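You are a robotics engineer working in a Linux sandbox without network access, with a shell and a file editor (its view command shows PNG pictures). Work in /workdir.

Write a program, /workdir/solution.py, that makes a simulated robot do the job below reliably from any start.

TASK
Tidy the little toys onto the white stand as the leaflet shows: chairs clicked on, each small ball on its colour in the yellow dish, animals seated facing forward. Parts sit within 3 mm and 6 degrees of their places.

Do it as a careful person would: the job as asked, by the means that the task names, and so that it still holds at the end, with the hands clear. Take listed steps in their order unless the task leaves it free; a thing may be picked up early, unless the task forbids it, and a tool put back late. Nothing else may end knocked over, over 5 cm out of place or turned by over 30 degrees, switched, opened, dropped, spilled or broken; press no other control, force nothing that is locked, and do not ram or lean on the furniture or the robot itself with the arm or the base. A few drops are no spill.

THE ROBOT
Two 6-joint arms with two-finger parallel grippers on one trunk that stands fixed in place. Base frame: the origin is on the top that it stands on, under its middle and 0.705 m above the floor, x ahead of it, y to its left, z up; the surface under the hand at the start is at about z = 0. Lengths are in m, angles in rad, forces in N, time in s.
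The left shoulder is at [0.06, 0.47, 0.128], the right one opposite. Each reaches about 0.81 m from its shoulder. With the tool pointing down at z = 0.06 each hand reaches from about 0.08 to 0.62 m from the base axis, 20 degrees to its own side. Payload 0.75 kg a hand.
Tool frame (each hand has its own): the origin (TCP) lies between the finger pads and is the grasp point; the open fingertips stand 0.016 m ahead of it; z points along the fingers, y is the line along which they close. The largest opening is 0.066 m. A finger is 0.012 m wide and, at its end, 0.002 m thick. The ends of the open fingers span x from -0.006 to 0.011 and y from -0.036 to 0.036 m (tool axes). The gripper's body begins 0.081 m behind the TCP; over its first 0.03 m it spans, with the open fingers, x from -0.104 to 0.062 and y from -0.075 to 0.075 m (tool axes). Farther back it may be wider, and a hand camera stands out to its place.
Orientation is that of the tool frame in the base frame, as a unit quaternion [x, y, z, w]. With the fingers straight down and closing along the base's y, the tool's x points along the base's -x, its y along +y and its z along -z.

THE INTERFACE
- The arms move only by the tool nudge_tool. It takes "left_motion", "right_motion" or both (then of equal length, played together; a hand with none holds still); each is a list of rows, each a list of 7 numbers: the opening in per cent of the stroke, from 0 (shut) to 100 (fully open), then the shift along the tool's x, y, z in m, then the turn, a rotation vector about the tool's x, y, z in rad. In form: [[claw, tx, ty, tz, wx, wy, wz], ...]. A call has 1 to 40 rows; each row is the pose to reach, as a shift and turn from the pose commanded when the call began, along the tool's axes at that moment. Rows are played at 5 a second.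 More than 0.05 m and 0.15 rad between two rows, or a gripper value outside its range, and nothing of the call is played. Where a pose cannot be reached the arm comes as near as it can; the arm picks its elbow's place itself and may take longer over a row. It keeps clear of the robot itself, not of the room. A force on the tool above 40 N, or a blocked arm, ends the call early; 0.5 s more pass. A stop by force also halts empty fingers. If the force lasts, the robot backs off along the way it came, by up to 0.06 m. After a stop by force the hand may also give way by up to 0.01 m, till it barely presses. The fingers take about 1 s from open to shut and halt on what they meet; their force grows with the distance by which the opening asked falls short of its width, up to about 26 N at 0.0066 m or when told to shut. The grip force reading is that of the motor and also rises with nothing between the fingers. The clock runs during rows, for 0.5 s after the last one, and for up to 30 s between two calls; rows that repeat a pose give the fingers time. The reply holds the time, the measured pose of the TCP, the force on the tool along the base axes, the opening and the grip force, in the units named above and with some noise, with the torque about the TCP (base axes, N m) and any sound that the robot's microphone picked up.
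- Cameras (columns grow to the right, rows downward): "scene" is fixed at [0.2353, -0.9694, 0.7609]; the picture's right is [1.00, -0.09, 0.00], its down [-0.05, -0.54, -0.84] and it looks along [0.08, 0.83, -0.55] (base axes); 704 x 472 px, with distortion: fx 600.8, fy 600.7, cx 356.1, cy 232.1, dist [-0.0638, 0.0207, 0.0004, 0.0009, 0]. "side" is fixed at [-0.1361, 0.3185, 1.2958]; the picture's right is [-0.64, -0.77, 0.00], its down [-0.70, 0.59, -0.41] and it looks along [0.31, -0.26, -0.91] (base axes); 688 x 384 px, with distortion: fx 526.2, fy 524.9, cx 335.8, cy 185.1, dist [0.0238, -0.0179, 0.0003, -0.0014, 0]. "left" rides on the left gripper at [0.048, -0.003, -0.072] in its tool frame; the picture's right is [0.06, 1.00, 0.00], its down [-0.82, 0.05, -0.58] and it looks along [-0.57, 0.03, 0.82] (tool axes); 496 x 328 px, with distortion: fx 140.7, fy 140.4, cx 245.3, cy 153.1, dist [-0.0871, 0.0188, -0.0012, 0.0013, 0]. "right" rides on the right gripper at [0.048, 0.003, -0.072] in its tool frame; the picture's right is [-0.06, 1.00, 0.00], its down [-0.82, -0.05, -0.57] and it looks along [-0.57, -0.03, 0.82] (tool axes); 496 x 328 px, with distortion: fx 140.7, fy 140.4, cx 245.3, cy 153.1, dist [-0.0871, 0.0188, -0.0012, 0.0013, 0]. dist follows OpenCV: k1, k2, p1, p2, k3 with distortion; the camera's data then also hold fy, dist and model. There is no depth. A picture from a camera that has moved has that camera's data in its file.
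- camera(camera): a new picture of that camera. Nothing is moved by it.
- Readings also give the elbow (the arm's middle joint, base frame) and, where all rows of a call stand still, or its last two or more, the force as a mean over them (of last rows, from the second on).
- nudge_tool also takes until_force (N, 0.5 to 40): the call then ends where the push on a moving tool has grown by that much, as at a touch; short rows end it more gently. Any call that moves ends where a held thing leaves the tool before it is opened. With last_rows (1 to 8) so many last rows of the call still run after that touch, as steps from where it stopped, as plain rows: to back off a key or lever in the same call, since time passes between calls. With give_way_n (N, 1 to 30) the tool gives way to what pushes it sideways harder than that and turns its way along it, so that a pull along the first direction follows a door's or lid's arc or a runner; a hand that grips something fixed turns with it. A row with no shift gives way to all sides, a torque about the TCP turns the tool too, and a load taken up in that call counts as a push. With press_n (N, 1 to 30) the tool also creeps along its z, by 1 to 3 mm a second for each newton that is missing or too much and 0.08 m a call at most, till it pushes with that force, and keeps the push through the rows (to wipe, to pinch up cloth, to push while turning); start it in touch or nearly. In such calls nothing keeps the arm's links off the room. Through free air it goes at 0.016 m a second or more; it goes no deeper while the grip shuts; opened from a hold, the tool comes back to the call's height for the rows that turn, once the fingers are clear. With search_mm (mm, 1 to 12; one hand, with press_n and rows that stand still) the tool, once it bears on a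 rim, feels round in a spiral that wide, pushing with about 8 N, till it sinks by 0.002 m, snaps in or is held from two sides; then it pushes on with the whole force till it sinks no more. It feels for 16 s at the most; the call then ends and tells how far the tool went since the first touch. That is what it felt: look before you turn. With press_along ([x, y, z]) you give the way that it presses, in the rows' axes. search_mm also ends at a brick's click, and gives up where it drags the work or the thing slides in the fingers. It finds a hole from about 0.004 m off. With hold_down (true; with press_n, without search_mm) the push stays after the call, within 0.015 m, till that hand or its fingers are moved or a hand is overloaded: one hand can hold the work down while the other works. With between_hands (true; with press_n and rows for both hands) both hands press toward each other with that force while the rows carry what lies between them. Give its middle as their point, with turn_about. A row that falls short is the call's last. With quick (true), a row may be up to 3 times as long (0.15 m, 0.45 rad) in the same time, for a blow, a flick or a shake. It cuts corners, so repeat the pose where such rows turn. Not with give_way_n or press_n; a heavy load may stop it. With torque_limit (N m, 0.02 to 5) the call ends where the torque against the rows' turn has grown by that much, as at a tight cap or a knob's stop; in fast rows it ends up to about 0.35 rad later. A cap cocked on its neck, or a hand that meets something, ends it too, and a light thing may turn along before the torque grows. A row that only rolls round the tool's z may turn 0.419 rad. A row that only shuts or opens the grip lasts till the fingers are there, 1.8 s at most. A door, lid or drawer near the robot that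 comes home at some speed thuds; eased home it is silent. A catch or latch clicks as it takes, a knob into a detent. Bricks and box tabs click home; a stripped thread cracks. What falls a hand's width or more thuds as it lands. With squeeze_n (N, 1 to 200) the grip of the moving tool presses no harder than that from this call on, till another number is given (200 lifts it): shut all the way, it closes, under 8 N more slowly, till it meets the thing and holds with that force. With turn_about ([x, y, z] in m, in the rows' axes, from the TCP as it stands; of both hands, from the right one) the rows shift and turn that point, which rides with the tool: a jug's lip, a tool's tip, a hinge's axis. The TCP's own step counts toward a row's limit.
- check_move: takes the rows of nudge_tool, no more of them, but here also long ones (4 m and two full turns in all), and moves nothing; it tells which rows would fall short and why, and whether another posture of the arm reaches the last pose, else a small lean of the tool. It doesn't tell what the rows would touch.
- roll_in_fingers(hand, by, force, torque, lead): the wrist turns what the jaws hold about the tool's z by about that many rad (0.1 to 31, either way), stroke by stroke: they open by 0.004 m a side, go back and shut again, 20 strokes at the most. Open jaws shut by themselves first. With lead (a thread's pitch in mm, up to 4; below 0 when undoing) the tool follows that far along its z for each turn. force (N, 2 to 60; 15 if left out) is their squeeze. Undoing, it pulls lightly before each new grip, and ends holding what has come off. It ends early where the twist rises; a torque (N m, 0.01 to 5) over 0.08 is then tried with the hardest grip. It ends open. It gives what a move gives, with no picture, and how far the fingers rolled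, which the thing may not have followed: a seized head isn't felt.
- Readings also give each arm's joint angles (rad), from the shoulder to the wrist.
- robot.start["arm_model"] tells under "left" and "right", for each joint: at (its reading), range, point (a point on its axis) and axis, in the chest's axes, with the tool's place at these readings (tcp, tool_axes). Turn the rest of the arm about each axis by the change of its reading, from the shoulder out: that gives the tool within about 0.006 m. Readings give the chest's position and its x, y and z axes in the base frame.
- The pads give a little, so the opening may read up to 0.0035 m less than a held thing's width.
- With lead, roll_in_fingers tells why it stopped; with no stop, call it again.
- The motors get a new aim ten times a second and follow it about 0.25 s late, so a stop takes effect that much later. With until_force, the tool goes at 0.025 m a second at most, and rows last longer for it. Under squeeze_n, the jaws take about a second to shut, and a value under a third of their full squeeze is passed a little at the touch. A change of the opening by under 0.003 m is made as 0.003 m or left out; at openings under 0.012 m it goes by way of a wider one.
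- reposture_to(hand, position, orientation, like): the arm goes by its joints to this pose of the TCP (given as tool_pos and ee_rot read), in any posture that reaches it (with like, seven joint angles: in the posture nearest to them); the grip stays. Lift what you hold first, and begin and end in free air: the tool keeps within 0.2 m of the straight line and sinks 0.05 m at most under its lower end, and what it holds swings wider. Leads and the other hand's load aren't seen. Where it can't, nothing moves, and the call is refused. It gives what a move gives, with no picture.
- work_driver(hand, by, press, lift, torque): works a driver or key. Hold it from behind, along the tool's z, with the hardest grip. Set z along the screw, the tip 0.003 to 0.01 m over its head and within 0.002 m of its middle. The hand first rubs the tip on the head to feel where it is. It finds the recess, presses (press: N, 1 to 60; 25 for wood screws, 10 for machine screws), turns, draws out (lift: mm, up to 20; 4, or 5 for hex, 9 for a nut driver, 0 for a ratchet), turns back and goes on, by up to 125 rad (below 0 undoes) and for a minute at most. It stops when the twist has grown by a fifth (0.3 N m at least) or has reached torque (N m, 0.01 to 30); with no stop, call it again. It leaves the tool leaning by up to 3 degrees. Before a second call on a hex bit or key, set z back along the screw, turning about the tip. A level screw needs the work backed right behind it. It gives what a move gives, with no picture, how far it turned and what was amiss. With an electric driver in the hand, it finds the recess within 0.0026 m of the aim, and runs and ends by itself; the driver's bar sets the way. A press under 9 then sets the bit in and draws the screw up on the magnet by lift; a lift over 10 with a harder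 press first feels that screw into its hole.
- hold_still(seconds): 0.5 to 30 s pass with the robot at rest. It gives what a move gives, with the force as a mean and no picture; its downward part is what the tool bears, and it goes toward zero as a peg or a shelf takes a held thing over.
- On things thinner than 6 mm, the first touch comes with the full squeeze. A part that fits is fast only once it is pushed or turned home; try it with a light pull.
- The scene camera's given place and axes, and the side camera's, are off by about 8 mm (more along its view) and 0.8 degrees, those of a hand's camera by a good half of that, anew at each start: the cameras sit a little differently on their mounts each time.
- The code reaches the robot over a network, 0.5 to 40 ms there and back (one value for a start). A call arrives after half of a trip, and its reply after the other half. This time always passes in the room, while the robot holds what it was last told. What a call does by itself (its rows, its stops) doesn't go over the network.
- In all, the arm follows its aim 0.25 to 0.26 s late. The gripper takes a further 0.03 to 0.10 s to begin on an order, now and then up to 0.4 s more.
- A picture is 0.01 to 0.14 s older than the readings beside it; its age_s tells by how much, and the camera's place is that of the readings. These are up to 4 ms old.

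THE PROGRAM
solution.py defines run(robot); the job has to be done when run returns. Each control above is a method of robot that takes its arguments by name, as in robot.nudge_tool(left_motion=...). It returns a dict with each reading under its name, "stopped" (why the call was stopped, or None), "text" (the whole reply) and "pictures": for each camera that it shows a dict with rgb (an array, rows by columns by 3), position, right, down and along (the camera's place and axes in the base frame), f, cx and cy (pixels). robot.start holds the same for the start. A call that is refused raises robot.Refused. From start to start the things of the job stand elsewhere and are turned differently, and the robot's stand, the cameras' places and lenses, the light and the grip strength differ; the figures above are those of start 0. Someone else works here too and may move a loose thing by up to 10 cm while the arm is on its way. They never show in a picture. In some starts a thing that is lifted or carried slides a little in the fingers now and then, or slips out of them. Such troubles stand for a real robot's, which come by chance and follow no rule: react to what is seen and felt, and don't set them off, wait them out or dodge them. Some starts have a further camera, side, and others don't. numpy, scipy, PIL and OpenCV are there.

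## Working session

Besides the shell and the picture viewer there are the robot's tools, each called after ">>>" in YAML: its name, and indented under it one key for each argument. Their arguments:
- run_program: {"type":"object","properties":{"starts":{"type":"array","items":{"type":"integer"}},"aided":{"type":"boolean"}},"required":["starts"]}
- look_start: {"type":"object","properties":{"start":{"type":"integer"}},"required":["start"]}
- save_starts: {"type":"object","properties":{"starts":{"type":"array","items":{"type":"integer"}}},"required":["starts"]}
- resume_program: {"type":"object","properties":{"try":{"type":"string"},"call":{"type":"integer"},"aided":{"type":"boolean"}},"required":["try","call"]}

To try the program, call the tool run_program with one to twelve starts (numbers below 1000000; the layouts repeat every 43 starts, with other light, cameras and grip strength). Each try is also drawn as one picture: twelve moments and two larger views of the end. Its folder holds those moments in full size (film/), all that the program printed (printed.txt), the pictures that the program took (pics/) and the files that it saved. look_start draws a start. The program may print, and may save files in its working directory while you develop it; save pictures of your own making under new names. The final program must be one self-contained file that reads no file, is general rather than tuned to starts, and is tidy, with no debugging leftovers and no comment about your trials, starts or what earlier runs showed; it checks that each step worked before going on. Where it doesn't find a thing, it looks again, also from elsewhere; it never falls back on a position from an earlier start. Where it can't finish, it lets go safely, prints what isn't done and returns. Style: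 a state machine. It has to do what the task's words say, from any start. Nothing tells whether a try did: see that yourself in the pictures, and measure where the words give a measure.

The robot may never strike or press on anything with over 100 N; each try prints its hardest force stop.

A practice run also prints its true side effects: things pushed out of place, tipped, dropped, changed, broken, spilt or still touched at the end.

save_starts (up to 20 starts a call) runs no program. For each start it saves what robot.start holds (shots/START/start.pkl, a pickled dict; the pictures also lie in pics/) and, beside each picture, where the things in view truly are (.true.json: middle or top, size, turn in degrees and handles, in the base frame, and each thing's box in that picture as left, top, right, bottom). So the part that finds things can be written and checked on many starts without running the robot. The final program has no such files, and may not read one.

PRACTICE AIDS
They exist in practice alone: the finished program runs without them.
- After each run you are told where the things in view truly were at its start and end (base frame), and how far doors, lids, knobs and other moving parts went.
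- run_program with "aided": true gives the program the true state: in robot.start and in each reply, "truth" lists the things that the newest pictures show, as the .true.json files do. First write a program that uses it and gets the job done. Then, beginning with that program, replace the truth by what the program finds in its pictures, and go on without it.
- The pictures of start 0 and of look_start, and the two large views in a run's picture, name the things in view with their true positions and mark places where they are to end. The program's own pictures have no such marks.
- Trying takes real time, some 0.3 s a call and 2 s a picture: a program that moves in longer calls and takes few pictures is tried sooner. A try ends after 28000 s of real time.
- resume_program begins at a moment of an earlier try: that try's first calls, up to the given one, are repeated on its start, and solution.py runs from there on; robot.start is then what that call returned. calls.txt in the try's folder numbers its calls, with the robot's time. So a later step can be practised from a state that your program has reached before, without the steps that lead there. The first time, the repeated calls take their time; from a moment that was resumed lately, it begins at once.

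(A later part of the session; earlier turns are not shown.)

>>> run_program:
  starts: [1034,1035,1036,1037,1038,1039,1040,1041,1042,1074,1066,1053]
  aided: false

```text
start 1034: the program ran to its end; ended at 767 s after 309 calls; force stops 0; side effects: none; picture: runs/031_start1034/film.png
truly, at the start (base frame, m): white toy stand middle [0.283, 0.077, 0.022], turned -98.0 degrees; little yellow dish middle [0.28, 0.375, 0.017], turned -65.0 degrees; small pink spiky ball middle [0.223, -0.019, 0.024], turned 108.0 degrees; small blue spiky ball middle [0.258, -0.21, 0.029], turned -128.0 degrees; small green spiky ball middle [0.345, -0.13, 0.03], turned -90.0 degrees; little brown bear middle [0.46, -0.204, 0.042], turned 4.0 degrees; little white rabbit middle [0.46, -0.128, 0.052], turned -102.0 degrees; little red chair middle [0.324, 0.245, 0.028], turned -78.0 degrees; little blue chair middle [0.236, 0.245, 0.028], turned -110.0 degrees; tray of little toys middle [0.345, -0.16, 0.007], turned -90.0 degrees; tray of little chairs middle [0.28, 0.325, 0.007], turned -90.0 degrees; green stacking ring middle [0.365, -0.315, 0.009], turned -90.0 degrees; blue stacking ring middle [0.285, -0.37, 0.009], turned -90.0 degrees; teal fish ball middle [0.478, 0.384, 0.052], turned -90.0 degrees; yellow stacking ring middle [0.5, -0.325, 0.061], turned -90.0 degrees; orange stacking ring middle [0.5, -0.325, 0.043], turned -90.0 degrees
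truly, at the end (base frame, m): white toy stand middle [0.283, 0.077, 0.022], turned -98.0 degrees; little yellow dish middle [0.246, 0.082, 0.039], turned -98.0 degrees; small pink spiky ball middle [0.232, 0.116, 0.056], turned -48.0 degrees; small blue spiky ball middle [0.223, 0.053, 0.056], turned 134.0 degrees; small green spiky ball middle [0.283, 0.077, 0.056], turned 153.0 degrees; little brown bear middle [0.35, 0.111, 0.086], turned -98.0 degrees; little white rabbit middle [0.339, 0.027, 0.097], turned -98.0 degrees; little red chair middle [0.354, 0.11, 0.05], turned -98.0 degrees; little blue chair middle [0.343, 0.027, 0.05], turned -97.0 degrees; blue stacking ring middle [0.285, -0.37, 0.009], turned -90.0 degrees; red cube block middle [0.33, -0.44, 0.016], turned -90.0 degrees; blue cylinder block middle [0.308, -0.493, 0.019], turned -73.0 degrees; tray of little chairs middle [0.28, 0.325, 0.007], turned -90.0 degrees; green stacking ring middle [0.365, -0.315, 0.009], turned -90.0 degrees; yellow triangle block middle [0.335, -0.543, 0.019], turned -56.0 degrees; shape sorter lid middle [0.463, -0.515, 0.089], turned to -0.0 degrees (shut 0.0, open 115.0)
truly, parts that move: shape sorter lid turns from 0 (shut) to 115 (open) degrees: -0 at the start, -0 to -0 on the way, -0 at the end; left birch drawer slides from 0 (shut) to 304 (open) mm: 0 at the start, 0 to 0 on the way, 0 at the end
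All toys are in place.

start 1035: the program ran to its end; ended at 787 s after 316 calls; force stops 0; side effects: none; picture: runs/031_start1035/film.png
truly, at the start (base frame, m): white toy stand middle [0.345, 0.122, 0.022], turned 89.0 degrees; little yellow dish middle [0.267, 0.409, 0.017], turned -66.0 degrees; small pink spiky ball middle [0.241, -0.164, 0.029], turned 162.0 degrees; small blue spiky ball middle [0.463, -0.132, 0.029], turned -164.0 degrees; small green spiky ball middle [0.306, -0.087, 0.029], turned -82.0 degrees; little brown bear middle [0.197, -0.013, 0.037], turned -127.0 degrees; little white rabbit middle [0.493, 0.023, 0.047], turned -86.0 degrees; little red chair middle [0.26, 0.265, 0.028], turned 105.0 degrees; little blue chair middle [0.166, 0.176, 0.023], turned -6.0 degrees; tray of little toys middle [0.35, -0.122, 0.007], turned -90.0 degrees; green stacking ring middle [0.365, -0.265, 0.009], turned -90.0 degrees; yellow stacking ring middle [0.5, -0.275, 0.061], turned -90.0 degrees; tray of little chairs middle [0.266, 0.359, 0.007], turned -91.0 degrees; orange stacking ring middle [0.5, -0.275, 0.043], turned -90.0 degrees; blue stacking ring middle [0.285, -0.32, 0.009], turned -90.0 degrees; red stacking ring middle [0.5, -0.275, 0.025], turned -90.0 degrees
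truly, at the end (base frame, m): white toy stand middle [0.341, 0.126, 0.022], turned 87.0 degrees; little yellow dish middle [0.379, 0.124, 0.039], turned 87.0 degrees; small pink spiky ball middle [0.396, 0.091, 0.056], turned 11.0 degrees; small blue spiky ball middle [0.399, 0.155, 0.056], turned -146.0 degrees; small green spiky ball middle [0.343, 0.126, 0.056], turned 150.0 degrees; little brown bear middle [0.278, 0.087, 0.086], turned 88.0 degrees; little white rabbit middle [0.282, 0.171, 0.097], turned 88.0 degrees; little red chair middle [0.274, 0.087, 0.05], turned 88.0 degrees; little blue chair middle [0.277, 0.171, 0.05], turned 88.0 degrees; blue cylinder block middle [0.308, -0.443, 0.019], turned -73.0 degrees; red cube block middle [0.33, -0.39, 0.016], turned -90.0 degrees; tray of little chairs middle [0.266, 0.359, 0.007], turned -91.0 degrees; blue stacking ring middle [0.285, -0.32, 0.009], turned -90.0 degrees; yellow triangle block middle [0.335, -0.493, 0.019], turned -56.0 degrees; green hexagon block middle [0.308, -0.549, 0.019], turned -39.0 degrees; shape sorter lid middle [0.463, -0.465, 0.089], turned to -0.0 degrees (shut 0.0, open 115.0)
truly, parts that move: shape sorter lid turns from 0 (shut) to 115 (open) degrees: -0 at the start, -0 to -0 on the way, -0 at the end; left birch drawer slides from 0 (shut) to 304 (open) mm: 0 at the start, 0 to 0 on the way, 0 at the end
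All toys are in place.

start 1036: the program ran to its end; ended at 634 s after 275 calls; force stops 0; side effects: none; picture: runs/031_start1036/film.png
truly, at the start (base frame, m): white toy stand middle [0.287, 0.064, 0.022], turned -100.0 degrees; little yellow dish middle [0.289, 0.373, 0.017], turned -70.0 degrees; small pink spiky ball middle [0.402, -0.134, 0.029], turned -169.0 degrees; small blue spiky ball middle [0.206, -0.195, 0.029], turned -93.0 degrees; small green spiky ball middle [0.332, -0.127, 0.03], turned -83.0 degrees; little brown bear middle [0.415, -0.176, 0.042], turned -54.0 degrees; little white rabbit middle [0.204, -0.076, 0.047], turned -115.0 degrees; little red chair middle [0.322, 0.24, 0.028], turned -83.0 degrees; little blue chair middle [0.235, 0.248, 0.028], turned -115.0 degrees; tray of little toys middle [0.335, -0.157, 0.007], turned -83.0 degrees; tray of little chairs middle [0.285, 0.324, 0.007], turned -95.0 degrees; green stacking ring middle [0.365, -0.315, 0.009], turned -90.0 degrees; yellow stacking ring middle [0.5, -0.325, 0.061], turned -90.0 degrees; orange stacking ring middle [0.5, -0.325, 0.043], turned -90.0 degrees; red stacking ring middle [0.5, -0.325, 0.025], turned -90.0 degrees; blue stacking ring middle [0.285, -0.37, 0.009], turned -90.0 degrees
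truly, at the end (base frame, m): white toy stand middle [0.287, 0.064, 0.022], turned -100.0 degrees; little yellow dish middle [0.25, 0.07, 0.039], turned -101.0 degrees; small pink spiky ball middle [0.237, 0.105, 0.056], turned -4.0 degrees; small blue spiky ball middle [0.226, 0.042, 0.056], turned -170.0 degrees; small green spiky ball middle [0.286, 0.063, 0.056], turned -103.0 degrees; little brown bear middle [0.356, 0.093, 0.086], turned -100.0 degrees; little white rabbit middle [0.34, 0.012, 0.097], turned -100.0 degrees; little red chair middle [0.359, 0.093, 0.05], turned -101.0 degrees; little blue chair middle [0.344, 0.01, 0.05], turned -100.0 degrees; blue stacking ring middle [0.285, -0.37, 0.009], turned -90.0 degrees; red cube block middle [0.33, -0.44, 0.016], turned -90.0 degrees; blue cylinder block middle [0.308, -0.493, 0.019], turned -73.0 degrees; tray of little chairs middle [0.285, 0.324, 0.007], turned -95.0 degrees; green stacking ring middle [0.365, -0.315, 0.009], turned -90.0 degrees; yellow triangle block middle [0.335, -0.543, 0.019], turned -56.0 degrees; shape sorter lid middle [0.463, -0.515, 0.089], turned to -0.0 degrees (shut 0.0, open 115.0)
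truly, parts that move: shape sorter lid turns from 0 (shut) to 115 (open) degrees: -0 at the start, -0 to -0 on the way, -0 at the end; left birch drawer slides from 0 (shut) to 304 (open) mm: 0 at the start, 0 to 0 on the way, 0 at the end; top grey drawer slides from 0 (shut) to 296 (open) mm: 0 at the start, 0 to 0 on the way, 0 at the end
All toys are in place.

start 1037: the program ran to its end; ended at 627 s after 287 calls; force stops 0; side effects: none; picture: runs/031_start1037/film.png
truly, at the start (base frame, m): white toy stand middle [0.325, 0.075, 0.022], turned 87.0 degrees; little yellow dish middle [0.293, 0.369, 0.017], turned -68.0 degrees; small pink spiky ball middle [0.288, -0.07, 0.024], turned 137.0 degrees; small blue spiky ball middle [0.488, 0.062, 0.024], turned 173.0 degrees; small green spiky ball middle [0.343, -0.21, 0.029], turned -29.0 degrees; little brown bear middle [0.462, -0.059, 0.037], turned -42.0 degrees; little white rabbit middle [0.449, -0.187, 0.052], turned -168.0 degrees; little red chair middle [0.33, 0.236, 0.028], turned -81.0 degrees; little blue chair middle [0.242, 0.241, 0.028], turned -113.0 degrees; tray of little toys middle [0.35, -0.172, 0.007], turned -90.0 degrees; green stacking ring middle [0.365, -0.315, 0.009], turned -90.0 degrees; tray of little chairs middle [0.291, 0.319, 0.007], turned -93.0 degrees; yellow stacking ring middle [0.5, -0.325, 0.061], turned -90.0 degrees; blue stacking ring middle [0.285, -0.37, 0.009], turned -90.0 degrees; orange stacking ring middle [0.5, -0.325, 0.043], turned -90.0 degrees; red stacking ring middle [0.5, -0.325, 0.025], turned -90.0 degrees
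truly, at the end (base frame, m): white toy stand middle [0.325, 0.075, 0.022], turned 87.0 degrees; little yellow dish middle [0.363, 0.073, 0.039], turned 87.0 degrees; small pink spiky ball middle [0.38, 0.04, 0.056], turned -17.0 degrees; small blue spiky ball middle [0.383, 0.104, 0.056], turned -110.0 degrees; small green spiky ball middle [0.326, 0.075, 0.056], turned -93.0 degrees; little brown bear middle [0.262, 0.037, 0.086], turned 88.0 degrees; little white rabbit middle [0.266, 0.121, 0.097], turned 88.0 degrees; little red chair middle [0.257, 0.037, 0.05], turned 87.0 degrees; little blue chair middle [0.261, 0.12, 0.05], turned 88.0 degrees; blue stacking ring middle [0.285, -0.37, 0.009], turned -90.0 degrees; red cube block middle [0.33, -0.44, 0.016], turned -90.0 degrees; blue cylinder block middle [0.308, -0.493, 0.019], turned -73.0 degrees; tray of little chairs middle [0.291, 0.319, 0.007], turned -93.0 degrees; green stacking ring middle [0.365, -0.315, 0.009], turned -90.0 degrees; yellow triangle block middle [0.335, -0.543, 0.019], turned -56.0 degrees; shape sorter lid middle [0.463, -0.515, 0.089], turned to -0.0 degrees (shut 0.0, open 115.0)
truly, parts that move: shape sorter lid turns from 0 (shut) to 115 (open) degrees: -0 at the start, -0 to -0 on the way, -0 at the end; left birch drawer slides from 0 (shut) to 304 (open) mm: 0 at the start, 0 to 0 on the way, 0 at the end; top grey drawer slides from 0 (shut) to 296 (open) mm: 0 at the start, 0 to 0 on the way, 0 at the end
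All toys are in place.

start 1038: the program ran to its end; ended at 741 s after 331 calls; force stops 0; side effects: none; picture: runs/031_start1038/film.png
truly, at the start (base frame, m): white toy stand middle [0.343, 0.033, 0.022], turned -172.0 degrees; little yellow dish middle [0.28, 0.375, 0.017], turned -65.0 degrees; small pink spiky ball middle [0.434, -0.135, 0.029], turned -92.0 degrees; small blue spiky ball middle [0.29, -0.202, 0.03], turned -90.0 degrees; small green spiky ball middle [0.35, -0.142, 0.03], turned -90.0 degrees; little brown bear middle [0.405, -0.203, 0.042], turned -75.0 degrees; little white rabbit middle [0.483, 0.074, 0.047], turned -89.0 degrees; little red chair middle [0.19, 0.138, 0.023], turned 90.0 degrees; little blue chair middle [0.236, 0.245, 0.028], turned -110.0 degrees; tray of little toys middle [0.35, -0.172, 0.007], turned -90.0 degrees; tray of little chairs middle [0.28, 0.325, 0.007], turned -90.0 degrees; green stacking ring middle [0.365, -0.315, 0.009], turned -90.0 degrees; yellow stacking ring middle [0.5, -0.325, 0.061], turned -90.0 degrees; teal fish ball middle [0.478, 0.384, 0.052], turned -90.0 degrees; orange stacking ring middle [0.5, -0.325, 0.043], turned -90.0 degrees; blue stacking ring middle [0.285, -0.37, 0.009], turned -90.0 degrees
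truly, at the end (base frame, m): white toy stand middle [0.344, 0.031, 0.022], turned -171.0 degrees; little yellow dish middle [0.338, 0.069, 0.039], turned -174.0 degrees; small pink spiky ball middle [0.367, 0.091, 0.056], turned 107.0 degrees; small blue spiky ball middle [0.304, 0.084, 0.056], turned 45.0 degrees; small green spiky ball middle [0.342, 0.032, 0.056], turned 29.0 degrees; little brown bear middle [0.395, -0.024, 0.086], turned -172.0 degrees; little white rabbit middle [0.311, -0.036, 0.097], turned -170.0 degrees; little red chair middle [0.395, -0.028, 0.05], turned -171.0 degrees; little blue chair middle [0.312, -0.041, 0.05], turned -172.0 degrees; blue stacking ring middle [0.285, -0.37, 0.009], turned -90.0 degrees; red cube block middle [0.33, -0.44, 0.016], turned -90.0 degrees; blue cylinder block middle [0.308, -0.493, 0.019], turned -73.0 degrees; tray of little chairs middle [0.28, 0.325, 0.007], turned -90.0 degrees; green stacking ring middle [0.365, -0.315, 0.009], turned -90.0 degrees; yellow triangle block middle [0.335, -0.543, 0.019], turned -56.0 degrees; shape sorter lid middle [0.463, -0.515, 0.089], turned to -0.0 degrees (shut 0.0, open 115.0)
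truly, parts that move: shape sorter lid turns from 0 (shut) to 115 (open) degrees: -0 at the start, -0 to -0 on the way, -0 at the end
All toys are in place.

start 1039: the program ran to its end; ended at 691 s after 310 calls; force stops 0; side effects: none; picture: runs/031_start1039/film.png
truly, at the start (base frame, m): white toy stand middle [0.33, 0.045, 0.022], turned -90.0 degrees; little yellow dish middle [0.291, 0.363, 0.017], turned -63.0 degrees; small pink spiky ball middle [0.228, -0.117, 0.032], turned -143.0 degrees; small blue spiky ball middle [0.22, -0.221, 0.029], turned -52.0 degrees; small green spiky ball middle [0.407, -0.149, 0.029], turned 92.0 degrees; little brown bear middle [0.451, -0.155, 0.042], turned 155.0 degrees; little white rabbit middle [0.487, -0.046, 0.047], turned 49.0 degrees; little red chair middle [0.34, 0.235, 0.028], turned -76.0 degrees; little blue chair middle [0.173, 0.161, 0.023], turned 48.0 degrees; tray of little toys middle [0.35, -0.172, 0.007], turned -90.0 degrees; tray of little chairs middle [0.293, 0.313, 0.007], turned -88.0 degrees; green stacking ring middle [0.365, -0.315, 0.009], turned -90.0 degrees; teal fish ball middle [0.478, 0.384, 0.052], turned -90.0 degrees; yellow stacking ring middle [0.5, -0.325, 0.061], turned -90.0 degrees; blue stacking ring middle [0.285, -0.37, 0.009], turned -90.0 degrees; orange stacking ring middle [0.5, -0.325, 0.043], turned -90.0 degrees
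truly, at the end (base frame, m): white toy stand middle [0.33, 0.045, 0.022], turned -90.0 degrees; little yellow dish middle [0.292, 0.045, 0.039], turned -90.0 degrees; small pink spiky ball middle [0.274, 0.077, 0.056], turned 45.0 degrees; small blue spiky ball middle [0.274, 0.013, 0.056], turned -92.0 degrees; small green spiky ball middle [0.329, 0.044, 0.056], turned -79.0 degrees; little brown bear middle [0.392, 0.087, 0.086], turned -90.0 degrees; little white rabbit middle [0.392, 0.003, 0.097], turned -91.0 degrees; little red chair middle [0.396, 0.087, 0.05], turned -90.0 degrees; little blue chair middle [0.396, 0.003, 0.05], turned -90.0 degrees; blue stacking ring middle [0.285, -0.37, 0.009], turned -90.0 degrees; red cube block middle [0.33, -0.44, 0.016], turned -90.0 degrees; blue cylinder block middle [0.308, -0.493, 0.019], turned -73.0 degrees; tray of little chairs middle [0.293, 0.313, 0.007], turned -88.0 degrees; green stacking ring middle [0.365, -0.315, 0.009], turned -90.0 degrees; yellow triangle block middle [0.335, -0.543, 0.019], turned -56.0 degrees; shape sorter lid middle [0.463, -0.515, 0.089], turned to -0.0 degrees (shut 0.0, open 115.0)
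truly, parts that move: shape sorter lid turns from 0 (shut) to 115 (open) degrees: -0 at the start, -0 to -0 on the way, -0 at the end; left birch drawer slides from 0 (shut) to 304 (open) mm: 0 at the start, 0 to 0 on the way, 0 at the end; top grey drawer slides from 0 (shut) to 296 (open) mm: 0 at the start, 0 to 0 on the way, 0 at the end
All toys are in place.

start 1040: the program ran to its end; ended at 677 s after 296 calls; force stops 0; side effects: none; picture: runs/031_start1040/film.png
truly, at the start (base frame, m): white toy stand middle [0.378, 0.067, 0.022], turned 87.0 degrees; little yellow dish middle [0.28, 0.375, 0.017], turned -65.0 degrees; small pink spiky ball middle [0.269, -0.163, 0.029], turned -48.0 degrees; small blue spiky ball middle [0.472, -0.21, 0.029], turned 87.0 degrees; small green spiky ball middle [0.398, -0.123, 0.029], turned 132.0 degrees; little brown bear middle [0.405, -0.203, 0.042], turned -75.0 degrees; little white rabbit middle [0.21, -0.001, 0.047], turned 88.0 degrees; little red chair middle [0.193, 0.139, 0.023], turned -8.0 degrees; little blue chair middle [0.236, 0.245, 0.028], turned -110.0 degrees; tray of little toys middle [0.35, -0.172, 0.007], turned -90.0 degrees; green stacking ring middle [0.365, -0.315, 0.009], turned -90.0 degrees; tray of little chairs middle [0.28, 0.325, 0.007], turned -90.0 degrees; yellow stacking ring middle [0.5, -0.325, 0.061], turned -90.0 degrees; orange stacking ring middle [0.5, -0.325, 0.043], turned -90.0 degrees; red stacking ring middle [0.5, -0.325, 0.025], turned -90.0 degrees; ring stacker middle [0.5, -0.325, 0.072], turned -90.0 degrees
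truly, at the end (base frame, m): white toy stand middle [0.377, 0.067, 0.022], turned 86.0 degrees; little yellow dish middle [0.415, 0.064, 0.039], turned 86.0 degrees; small pink spiky ball middle [0.432, 0.031, 0.056], turned 131.0 degrees; small blue spiky ball middle [0.436, 0.095, 0.056], turned 116.0 degrees; small green spiky ball middle [0.378, 0.067, 0.056], turned -92.0 degrees; little brown bear middle [0.312, 0.029, 0.086], turned 86.0 degrees; little white rabbit middle [0.317, 0.113, 0.097], turned 86.0 degrees; little red chair middle [0.309, 0.03, 0.05], turned 87.0 degrees; little blue chair middle [0.314, 0.113, 0.05], turned 87.0 degrees; blue stacking ring middle [0.285, -0.37, 0.009], turned -90.0 degrees; red cube block middle [0.33, -0.44, 0.016], turned -90.0 degrees; blue cylinder block middle [0.308, -0.493, 0.019], turned -73.0 degrees; tray of little chairs middle [0.28, 0.325, 0.007], turned -90.0 degrees; green stacking ring middle [0.365, -0.315, 0.009], turned -90.0 degrees; yellow triangle block middle [0.335, -0.543, 0.019], turned -56.0 degrees; shape sorter lid middle [0.463, -0.515, 0.089], turned to -0.0 degrees (shut 0.0, open 115.0)
truly, parts that move: shape sorter lid turns from 0 (shut) to 115 (open) degrees: -0 at the start, -0 to -0 on the way, -0 at the end; left birch drawer slides from 0 (shut) to 304 (open) mm: 0 at the start, 0 to 0 on the way, 0 at the end; top grey drawer slides from 0 (shut) to 296 (open) mm: 0 at the start, 0 to 0 on the way, 0 at the end
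All toys are in place.

start 1041: the program ran to its end; ended at 733 s after 308 calls; force stops 0; side effects: none; picture: runs/031_start1041/film.png
truly, at the start (base frame, m): white toy stand middle [0.281, 0.036, 0.022], turned -82.0 degrees; little yellow dish middle [0.271, 0.336, 0.017], turned -62.0 degrees; small pink spiky ball middle [0.439, -0.165, 0.029], turned -117.0 degrees; small blue spiky ball middle [0.273, -0.141, 0.029], turned 103.0 degrees; small green spiky ball middle [0.36, -0.195, 0.029], turned 177.0 degrees; little brown bear middle [0.41, -0.13, 0.042], turned -87.0 degrees; little white rabbit middle [0.471, 0.088, 0.047], turned 145.0 degrees; little red chair middle [0.322, 0.202, 0.028], turned 172.0 degrees; little blue chair middle [0.227, 0.185, 0.028], turned 37.0 degrees; tray of little toys middle [0.341, -0.165, 0.007], turned -91.0 degrees; yellow stacking ring middle [0.5, -0.325, 0.061], turned -90.0 degrees; green stacking ring middle [0.365, -0.315, 0.009], turned -90.0 degrees; orange stacking ring middle [0.5, -0.325, 0.043], turned -90.0 degrees; tray of little chairs middle [0.274, 0.285, 0.007], turned -87.0 degrees; red stacking ring middle [0.5, -0.325, 0.025], turned -90.0 degrees; ring stacker middle [0.5, -0.325, 0.072], turned -90.0 degrees
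truly, at the end (base frame, m): white toy stand middle [0.281, 0.036, 0.022], turned -82.0 degrees; little yellow dish middle [0.244, 0.031, 0.039], turned -82.0 degrees; small pink spiky ball middle [0.221, 0.06, 0.056], turned -104.0 degrees; small blue spiky ball middle [0.23, -0.003, 0.056], turned 112.0 degrees; small green spiky ball middle [0.28, 0.036, 0.056], turned -64.0 degrees; little brown bear middle [0.335, 0.087, 0.086], turned -81.0 degrees; little white rabbit middle [0.348, 0.004, 0.097], turned -82.0 degrees; little red chair middle [0.34, 0.087, 0.05], turned -81.0 degrees; little blue chair middle [0.352, 0.004, 0.05], turned -81.0 degrees; blue stacking ring middle [0.285, -0.37, 0.009], turned -90.0 degrees; red cube block middle [0.33, -0.44, 0.016], turned -90.0 degrees; blue cylinder block middle [0.308, -0.493, 0.019], turned -73.0 degrees; tray of little chairs middle [0.274, 0.285, 0.007], turned -87.0 degrees; green stacking ring middle [0.365, -0.315, 0.009], turned -90.0 degrees; yellow triangle block middle [0.335, -0.543, 0.019], turned -56.0 degrees; shape sorter lid middle [0.463, -0.515, 0.089], turned to -0.0 degrees (shut 0.0, open 115.0)
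truly, parts that move: shape sorter lid turns from 0 (shut) to 115 (open) degrees: -0 at the start, -0 to -0 on the way, -0 at the end
All toys are in place.

start 1042: the program ran to its end; ended at 728 s after 304 calls; force stops 0; side effects: none; picture: runs/031_start1042/film.png
truly, at the start (base frame, m): white toy stand middle [0.312, 0.057, 0.022], turned -90.0 degrees; little yellow dish middle [0.246, 0.347, 0.017], turned -96.0 degrees; small pink spiky ball middle [0.246, -0.186, 0.029], turned 73.0 degrees; small blue spiky ball middle [0.29, -0.202, 0.03], turned -90.0 degrees; small green spiky ball middle [0.372, -0.175, 0.029], turned -6.0 degrees; little brown bear middle [0.289, -0.137, 0.042], turned 179.0 degrees; little white rabbit middle [0.479, 0.008, 0.047], turned -74.0 degrees; little red chair middle [0.329, 0.227, 0.028], turned -72.0 degrees; little blue chair middle [0.249, 0.2, 0.028], turned -2.0 degrees; tray of little chairs middle [0.277, 0.302, 0.007], turned -84.0 degrees; tray of little toys middle [0.35, -0.172, 0.007], turned -90.0 degrees; teal fish ball middle [0.478, 0.384, 0.052], turned -90.0 degrees; green stacking ring middle [0.365, -0.315, 0.009], turned -90.0 degrees; green and orange spiky ball middle [0.579, 0.369, 0.059], turned 11.0 degrees; yellow stacking ring middle [0.5, -0.325, 0.061], turned -90.0 degrees; blue stacking ring middle [0.285, -0.37, 0.009], turned -90.0 degrees
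truly, at the end (base frame, m): white toy stand middle [0.311, 0.059, 0.022], turned -90.0 degrees; little yellow dish middle [0.274, 0.058, 0.039], turned -90.0 degrees; small pink spiky ball middle [0.255, 0.09, 0.056], turned -169.0 degrees; small blue spiky ball middle [0.255, 0.026, 0.056], turned -159.0 degrees; small green spiky ball middle [0.311, 0.059, 0.056], turned 153.0 degrees; little brown bear middle [0.372, 0.101, 0.086], turned -90.0 degrees; little white rabbit middle [0.373, 0.017, 0.097], turned -90.0 degrees; little red chair middle [0.377, 0.101, 0.05], turned -90.0 degrees; little blue chair middle [0.377, 0.017, 0.05], turned -89.0 degrees; blue stacking ring middle [0.285, -0.37, 0.009], turned -90.0 degrees; red cube block middle [0.33, -0.44, 0.016], turned -90.0 degrees; blue cylinder block middle [0.308, -0.493, 0.019], turned -73.0 degrees; tray of little chairs middle [0.277, 0.302, 0.007], turned -84.0 degrees; green stacking ring middle [0.365, -0.315, 0.009], turned -90.0 degrees; yellow triangle block middle [0.335, -0.543, 0.019], turned -56.0 degrees; shape sorter lid middle [0.463, -0.515, 0.089], turned to -0.0 degrees (shut 0.0, open 115.0)
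truly, parts that move: shape sorter lid turns from 0 (shut) to 115 (open) degrees: -0 at the start, -0 to -0 on the way, -0 at the end; left birch drawer slides from 0 (shut) to 304 (open) mm: 0 at the start, 0 to 0 on the way, 0 at the end; top grey drawer slides from 0 (shut) to 296 (open) mm: 0 at the start, 0 to 0 on the way, 0 at the end
All toys are in place.

start 1074: the program ran to its end; ended at 1124 s after 600 calls; force stops 0; side effects: none; picture: runs/031_start1074/film.png
truly, at the start (base frame, m): white toy stand middle [0.374, 0.057, 0.022], turned -115.0 degrees; little yellow dish middle [0.28, 0.375, 0.017], turned -65.0 degrees; small pink spiky ball middle [0.284, -0.126, 0.029], turned -31.0 degrees; small blue spiky ball middle [0.198, 0.075, 0.024], turned 3.0 degrees; small green spiky ball middle [0.352, -0.205, 0.029], turned 132.0 degrees; little brown bear middle [0.405, -0.203, 0.042], turned -75.0 degrees; little white rabbit middle [0.245, -0.21, 0.052], turned 150.0 degrees; little red chair middle [0.324, 0.245, 0.028], turned -78.0 degrees; little blue chair middle [0.159, 0.23, 0.023], turned -47.0 degrees; tray of little toys middle [0.35, -0.172, 0.007], turned -90.0 degrees; green stacking ring middle [0.365, -0.315, 0.009], turned -90.0 degrees; yellow stacking ring middle [0.5, -0.325, 0.061], turned -90.0 degrees; orange stacking ring middle [0.5, -0.325, 0.043], turned -90.0 degrees; blue stacking ring middle [0.285, -0.37, 0.009], turned -90.0 degrees; red stacking ring middle [0.5, -0.325, 0.025], turned -90.0 degrees; ring stacker middle [0.5, -0.325, 0.072], turned -90.0 degrees
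truly, at the end (base frame, m): white toy stand middle [0.369, 0.064, 0.022], turned -114.0 degrees; little yellow dish middle [0.335, 0.08, 0.039], turned -111.0 degrees; small pink spiky ball middle [0.329, 0.116, 0.056], turned 84.0 degrees; small blue spiky ball middle [0.306, 0.056, 0.056], turned 45.0 degrees; small green spiky ball middle [0.369, 0.066, 0.056], turned 11.0 degrees; little brown bear middle [0.444, 0.077, 0.086], turned -115.0 degrees; little white rabbit middle [0.408, 0.0, 0.097], turned -115.0 degrees; little red chair middle [0.447, 0.076, 0.05], turned -113.0 degrees; little blue chair middle [0.412, -0.001, 0.05], turned -114.0 degrees; blue stacking ring middle [0.285, -0.37, 0.009], turned -90.0 degrees; red cube block middle [0.33, -0.44, 0.016], turned -90.0 degrees; blue cylinder block middle [0.308, -0.493, 0.019], turned -73.0 degrees; tray of little chairs middle [0.28, 0.325, 0.007], turned -90.0 degrees; green stacking ring middle [0.365, -0.315, 0.009], turned -90.0 degrees; yellow triangle block middle [0.335, -0.543, 0.019], turned -56.0 degrees; shape sorter lid middle [0.463, -0.515, 0.089], turned to -0.0 degrees (shut 0.0, open 115.0)
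truly, parts that move: shape sorter lid turns from 0 (shut) to 115 (open) degrees: -0 at the start, -0 to -0 on the way, -0 at the end; left birch drawer slides from 0 (shut) to 304 (open) mm: 0 at the start, 0 to 0 on the way, 0 at the end; top grey drawer slides from 0 (shut) to 296 (open) mm: 0 at the start, 0 to 0 on the way, 0 at the end
All toys are in place.

start 1066: the program ran to its end; ended at 650 s after 280 calls; force stops 0; side effects: none; picture: runs/031_start1066/film.png
truly, at the start (base frame, m): white toy stand middle [0.359, 0.044, 0.022], turned 86.0 degrees; little yellow dish middle [0.275, 0.368, 0.017], turned -80.0 degrees; small pink spiky ball middle [0.204, 0.018, 0.024], turned 98.0 degrees; small blue spiky ball middle [0.217, -0.21, 0.029], turned -140.0 degrees; small green spiky ball middle [0.323, -0.127, 0.029], turned -79.0 degrees; little brown bear middle [0.427, -0.216, 0.042], turned 15.0 degrees; little white rabbit middle [0.451, -0.14, 0.052], turned 84.0 degrees; little red chair middle [0.283, 0.231, 0.028], turned -93.0 degrees; little blue chair middle [0.198, 0.254, 0.028], turned -125.0 degrees; tray of little toys middle [0.35, -0.172, 0.007], turned -90.0 degrees; green stacking ring middle [0.365, -0.315, 0.009], turned -90.0 degrees; yellow stacking ring middle [0.5, -0.325, 0.061], turned -90.0 degrees; orange stacking ring middle [0.5, -0.325, 0.043], turned -90.0 degrees; red stacking ring middle [0.5, -0.325, 0.025], turned -90.0 degrees; ring stacker middle [0.5, -0.325, 0.072], turned -90.0 degrees; tray of little chairs middle [0.262, 0.32, 0.007], turned -105.0 degrees
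truly, at the end (base frame, m): white toy stand middle [0.359, 0.044, 0.022], turned 86.0 degrees; little yellow dish middle [0.397, 0.041, 0.039], turned 86.0 degrees; small pink spiky ball middle [0.413, 0.008, 0.056], turned -151.0 degrees; small blue spiky ball middle [0.417, 0.072, 0.056], turned -138.0 degrees; small green spiky ball middle [0.36, 0.044, 0.056], turned -105.0 degrees; little brown bear middle [0.294, 0.007, 0.086], turned 86.0 degrees; little white rabbit middle [0.301, 0.091, 0.097], turned 86.0 degrees; little red chair middle [0.29, 0.008, 0.05], turned 86.0 degrees; little blue chair middle [0.296, 0.091, 0.05], turned 86.0 degrees; blue stacking ring middle [0.285, -0.37, 0.009], turned -90.0 degrees; red cube block middle [0.33, -0.44, 0.016], turned -90.0 degrees; blue cylinder block middle [0.308, -0.493, 0.019], turned -73.0 degrees; tray of little chairs middle [0.262, 0.32, 0.007], turned -105.0 degrees; green stacking ring middle [0.365, -0.315, 0.009], turned -90.0 degrees; yellow triangle block middle [0.335, -0.543, 0.019], turned -56.0 degrees; shape sorter lid middle [0.463, -0.515, 0.089], turned to -0.0 degrees (shut 0.0, open 115.0)
truly, parts that move: shape sorter lid turns from 0 (shut) to 115 (open) degrees: -0 at the start, -0 to -0 on the way, -0 at the end; left birch drawer slides from 0 (shut) to 304 (open) mm: 0 at the start, 0 to 0 on the way, 0 at the end; top grey drawer slides from 0 (shut) to 296 (open) mm: 0 at the start, 0 to 0 on the way, 0 at the end
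All toys are in place.

start 1053: the program ran to its end; ended at 624 s after 278 calls; force stops 0; side effects: none; picture: runs/031_start1053/film.png
truly, at the start (base frame, m): white toy stand middle [0.359, 0.03, 0.022], turned 93.0 degrees; little yellow dish middle [0.268, 0.373, 0.017], turned -67.0 degrees; small pink spiky ball middle [0.068, -0.185, 0.024], turned -89.0 degrees; small blue spiky ball middle [0.29, -0.202, 0.03], turned -90.0 degrees; small green spiky ball middle [0.381, -0.194, 0.029], turned 4.0 degrees; little brown bear middle [0.478, -0.22, 0.042], turned -70.0 degrees; little white rabbit middle [0.465, -0.141, 0.052], turned -102.0 degrees; little red chair middle [0.229, 0.226, 0.028], turned 119.0 degrees; little blue chair middle [0.166, 0.13, 0.023], turned -180.0 degrees; green stacking ring middle [0.365, -0.315, 0.009], turned -90.0 degrees; yellow stacking ring middle [0.5, -0.325, 0.061], turned -90.0 degrees; tray of little toys middle [0.35, -0.172, 0.007], turned -90.0 degrees; blue stacking ring middle [0.285, -0.37, 0.009], turned -90.0 degrees; orange stacking ring middle [0.5, -0.325, 0.043], turned -90.0 degrees; red stacking ring middle [0.5, -0.325, 0.025], turned -90.0 degrees; red cube block middle [0.33, -0.44, 0.016], turned -90.0 degrees
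truly, at the end (base frame, m): white toy stand middle [0.359, 0.03, 0.022], turned 93.0 degrees; little yellow dish middle [0.397, 0.032, 0.039], turned 93.0 degrees; small pink spiky ball middle [0.417, 0.001, 0.056], turned 90.0 degrees; small blue spiky ball middle [0.414, 0.065, 0.056], turned -27.0 degrees; small green spiky ball middle [0.36, 0.03, 0.056], turned -32.0 degrees; little brown bear middle [0.299, -0.015, 0.086], turned 93.0 degrees; little white rabbit middle [0.294, 0.069, 0.097], turned 92.0 degrees; little red chair middle [0.295, -0.015, 0.05], turned 93.0 degrees; little blue chair middle [0.291, 0.069, 0.05], turned 94.0 degrees; blue stacking ring middle [0.285, -0.37, 0.009], turned -90.0 degrees; red cube block middle [0.33, -0.44, 0.016], turned -90.0 degrees; tray of little chairs middle [0.266, 0.323, 0.007], turned -92.0 degrees; blue cylinder block middle [0.308, -0.493, 0.019], turned -73.0 degrees; yellow triangle block middle [0.335, -0.543, 0.019], turned -56.0 degrees; green stacking ring middle [0.365, -0.315, 0.009], turned -90.0 degrees; shape sorter lid middle [0.463, -0.515, 0.089], turned to -0.0 degrees (shut 0.0, open 115.0)
truly, parts that move: shape sorter lid turns from 0 (shut) to 115 (open) degrees: -0 at the start, -0 to -0 on the way, -0 at the end; left birch drawer slides from 0 (shut) to 304 (open) mm: 0 at the start, 0 to 0 on the way, 0 at the end; top grey drawer slides from 0 (shut) to 296 (open) mm: 0 at the start, 0 to 0 on the way, 0 at the end
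All toys are in place.
```

```bash
cd /workdir && cat > dev/end031.txt <<'EOF'
1034|283 77 -98|246 82 -98|232 116|223 53|283 77|350 111 -98|339 27 -98|354 110 -98|343 27 -97
1035|341 126 87|379 124 87|396 91|399 155|343 126|278 87 88|282 171 88|274 87 88|277 171 88
1036|287 64 -100|250 70 -101|237 105|226 42|286 63|356 93 -100|340 12 -100|359 93 -101|344 10 -100
1037|325 75 87|363 73 87|380 40|383 104|326 75|262 37 88|266 121 88|257 37 87|261 120 88
1038|344 31 -171|338 69 -174|367 91|304 84|342 32|395 -24 -172|311 -36 -170|395 -28 -171|312 -41 -172
1039|330 45 -90|292 45 -90|274 77|274 13|329 44|392 87 -90|392 3 -91|396 87 -90|396 3 -90
1040|377 67 86|415 64 86|432 31|436 95|378 67|312 29 86|317 113 86|309 30 87|314 113 87
1041|281 36 -82|244 31 -82|221 60|230 -3|280 36|335 87 -81|348 4 -82|340 87 -81|352 4 -81
1042|311 59 -90|274 58 -90|255 90|255 26|311 59|372 101 -90|373 17 -90|377 101 -90|377 17 -89
1074|369 64 -114|335 80 -111|329 116|306 56|369 66|444 77 -115|408 0 -115|447 76 -113|412 -1 -114
1066|359 44 86|397 41 86|413 8|417 72|360 44|294 7 86|301 91 86|290 8 86|296 91 86
1053|359 30 93|397 32 93|417 1|414 65|360 30|299 -15 93|294 69 92|295 -15 93|291 69 94
EOF
python dev/judge.py dev/end031.txt; cat dev/judge.py; cmp solution.py runs/031_start1034/solution.py; ls runs | tail -15; wc -l src/*.py
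```

```text
1034 dish 0.5 pink 0.7 blue 0.1 green 0.9 bear 0.8 rabbit 0.3 redch 0.2 bluech 0.4 | worst 0.9 mm (unrefined 1.2), 1 deg
1035 dish 0.2 pink 0.3 blue 0.3 green 0.8 bear 1.0 rabbit 1.0 redch 0.8 bluech 0.2 | worst 1.0 mm (unrefined 1.4), 1 deg
1036 dish 0.6 pink 0.2 blue 0.4 green 0.8 bear 0.9 rabbit 1.1 redch 0.4 bluech 0.6 | worst 1.1 mm (unrefined 1.6), 1 deg
1037 dish 0.1 pink 0.3 blue 0.1 green 0.0 bear 1.5 rabbit 1.3 redch 0.5 bluech 0.5 | worst 1.5 mm (unrefined 1.5), 1 deg
1038 dish 0.5 pink 0.7 blue 2.1 green 1.6 bear 0.3 rabbit 1.2 redch 0.3 bluech 0.5 | worst 2.1 mm (unrefined 2.3), 3 deg
1039 dish 0.0 pink 0.5 blue 0.5 green 1.0 bear 0.2 rabbit 0.2 redch 0.0 bluech 0.0 | worst 1.0 mm (unrefined 1.0), 1 deg
1040 dish 0.3 pink 0.7 blue 0.3 green 0.2 bear 0.3 rabbit 0.9 redch 0.7 bluech 0.4 | worst 0.9 mm (unrefined 0.9), 1 deg
1041 dish 0.7 pink 0.5 blue 0.7 green 0.0 bear 1.8 rabbit 0.9 redch 0.4 bluech 0.3 | worst 1.8 mm (unrefined 1.9), 1 deg
1042 dish 1.0 pink 0.8 blue 0.6 green 0.8 bear 1.3 rabbit 0.6 redch 0.1 bluech 0.3 | worst 1.3 mm (unrefined 1.4), 1 deg
1074 dish 0.5 pink 1.8 blue 2.5 green 1.5 bear 0.8 rabbit 1.0 redch 0.5 bluech 0.3 | worst 2.5 mm (unrefined 2.4), 3 deg
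1066 dish 0.3 pink 0.1 blue 0.7 green 0.1 bear 0.3 rabbit 1.0 redch 0.7 bluech 0.3 | worst 1.0 mm (unrefined 1.4), 0 deg
1053 dish 0.1 pink 0.1 blue 0.2 green 0.2 bear 0.2 rabbit 0.7 redch 0.2 bluech 0.2 | worst 0.7 mm (unrefined 0.7), 1 deg
"""Errors of the true end poses (typed in, mm and degrees) against the seats on the stand."""
import sys,numpy as np
from scipy.optimize import least_squares
s,c=np.sin(np.radians(120)),np.cos(np.radians(120))
SEAT=dict(dish=(0,-38),pink=(-37*s,-38+37*c),blue=(37*s,-38+37*c),green=(0,-1),bear=(-42,62.25),rabbit=(42,62.25),redch=(-42,66),bluech=(42,66))
R=lambda a:np.array([[np.cos(a),-np.sin(a)],[np.sin(a),np.cos(a)]])
for line in open(sys.argv[1]):
    start,*cols=[x.split() for x in line.split('|')]
    st,*ps=[np.array(x,float) for x in cols];P=dict(zip(SEAT,ps));y0=np.radians(st[2])
    f=lambda u:np.r_[(u[:2]-st[:2])/.29,np.degrees(u[2]-y0)/.29,np.concatenate([(u[:2]+R(u[2])@SEAT[n]-P[n][:2])/.45 for n in('dish','redch','bluech')])]
    u=least_squares(f,np.r_[st[:2],y0]).x
    raw={n:np.linalg.norm(st[:2]+R(y0)@SEAT[n]-p[:2]) for n,p in P.items()}
    e={n:np.linalg.norm(u[:2]+R(u[2])@SEAT[n]-p[:2]) for n,p in P.items()}
    a=max(abs((p[2]-st[2]+180)%360-180) for p in ps if len(p)>2)
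    print(start[0],' '.join('%s %.1f'%x for x in e.items()),'| worst %.1f mm (unrefined %.1f), %.0f deg'%(max(e.values()),max(raw.values()),a))
    if len(sys.argv)>2:print('      ',{n:(R(u[2]).T@(P[n][:2]-u[:2])-SEAT[n]).round(1).tolist() for n in('bear','rabbit')})
030_start1024
030_start1031
030_start6
031_start1034
031_start1035
031_start1036
031_start1037
031_start1038
031_start1039
031_start1040
031_start1041
031_start1042
031_start1053
031_start1066
031_start1074
  108 src/a_geometry.py
  155 src/b_shape.py
  128 src/c_models.py
  222 src/d_vision.py
  160 src/d_zsearch.py
  199 src/e_arm.py
   98 src/f_hand.py
   75 src/g_terrain.py
  111 src/h_parts.py
  475 src/j_job.py
 1731 total
```

```bash
cd /workdir && for d in runs/031_*; do echo "$d $(wc -l < $d/calls.txt) $(grep -c reposture $d/calls.txt)"; done; ls runs/031_start1074; cat runs/031_start1074/printed.txt; head -30 runs/031_start1074/calls.txt; cat dev/sheet.py
```

```text
runs/031_start1034 309 0
runs/031_start1035 316 1
runs/031_start1036 275 0
runs/031_start1037 287 0
runs/031_start1038 331 0
runs/031_start1039 310 0
runs/031_start1040 296 0
runs/031_start1041 308 0
runs/031_start1042 304 0
runs/031_start1053 278 0
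runs/031_start1066 280 0
runs/031_start1074 600 0
calls.txt
film
film.png
pics
printed.txt
solution.py
All toys are in place.
1 6.9 s nudge_tool
2 9.6 s nudge_tool
3 9.6 s camera
4 12.6 s nudge_tool
5 12.6 s camera
6 15.4 s nudge_tool
7 15.5 s camera
8 19.2 s nudge_tool
9 19.2 s camera
10 21.6 s nudge_tool
11 21.6 s camera
12 24.5 s nudge_tool
13 24.5 s camera
14 30.2 s nudge_tool
15 30.2 s camera
16 37.6 s nudge_tool
17 37.6 s camera
18 45.3 s nudge_tool
19 53.2 s nudge_tool
20 53.2 s camera
21 55.8 s nudge_tool
22 55.8 s camera
23 59.7 s nudge_tool
24 59.7 s camera
25 67.3 s nudge_tool
26 71.2 s nudge_tool
27 75.9 s nudge_tool
28 76.0 s camera
29 78.8 s nudge_tool
30 78.8 s camera
import sys,glob,cv2,numpy as np
d=sys.argv[1];a,b=int(sys.argv[2]),int(sys.argv[3]);cols=int(sys.argv[4]) if len(sys.argv)>4 else 4
ims=[]
for f in sorted(glob.glob('/workdir/runs/%s/pics/*.png'%d)):
    n=f.split('/')[-1];k=int(n[:3])
    if a<=k<=b and('left' in n or 'right' in n):
        im=cv2.imread(f)[:230,60:440].copy();cv2.putText(im,n[:-4],(5,18),0,.55,(0,255,255),2);ims.append(im)
while len(ims)%cols:ims.append(ims[0]*0)
cv2.imwrite('/workdir/v/p.png',np.vstack([np.hstack(ims[i:i+cols]) for i in range(0,len(ims),cols)]))
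```

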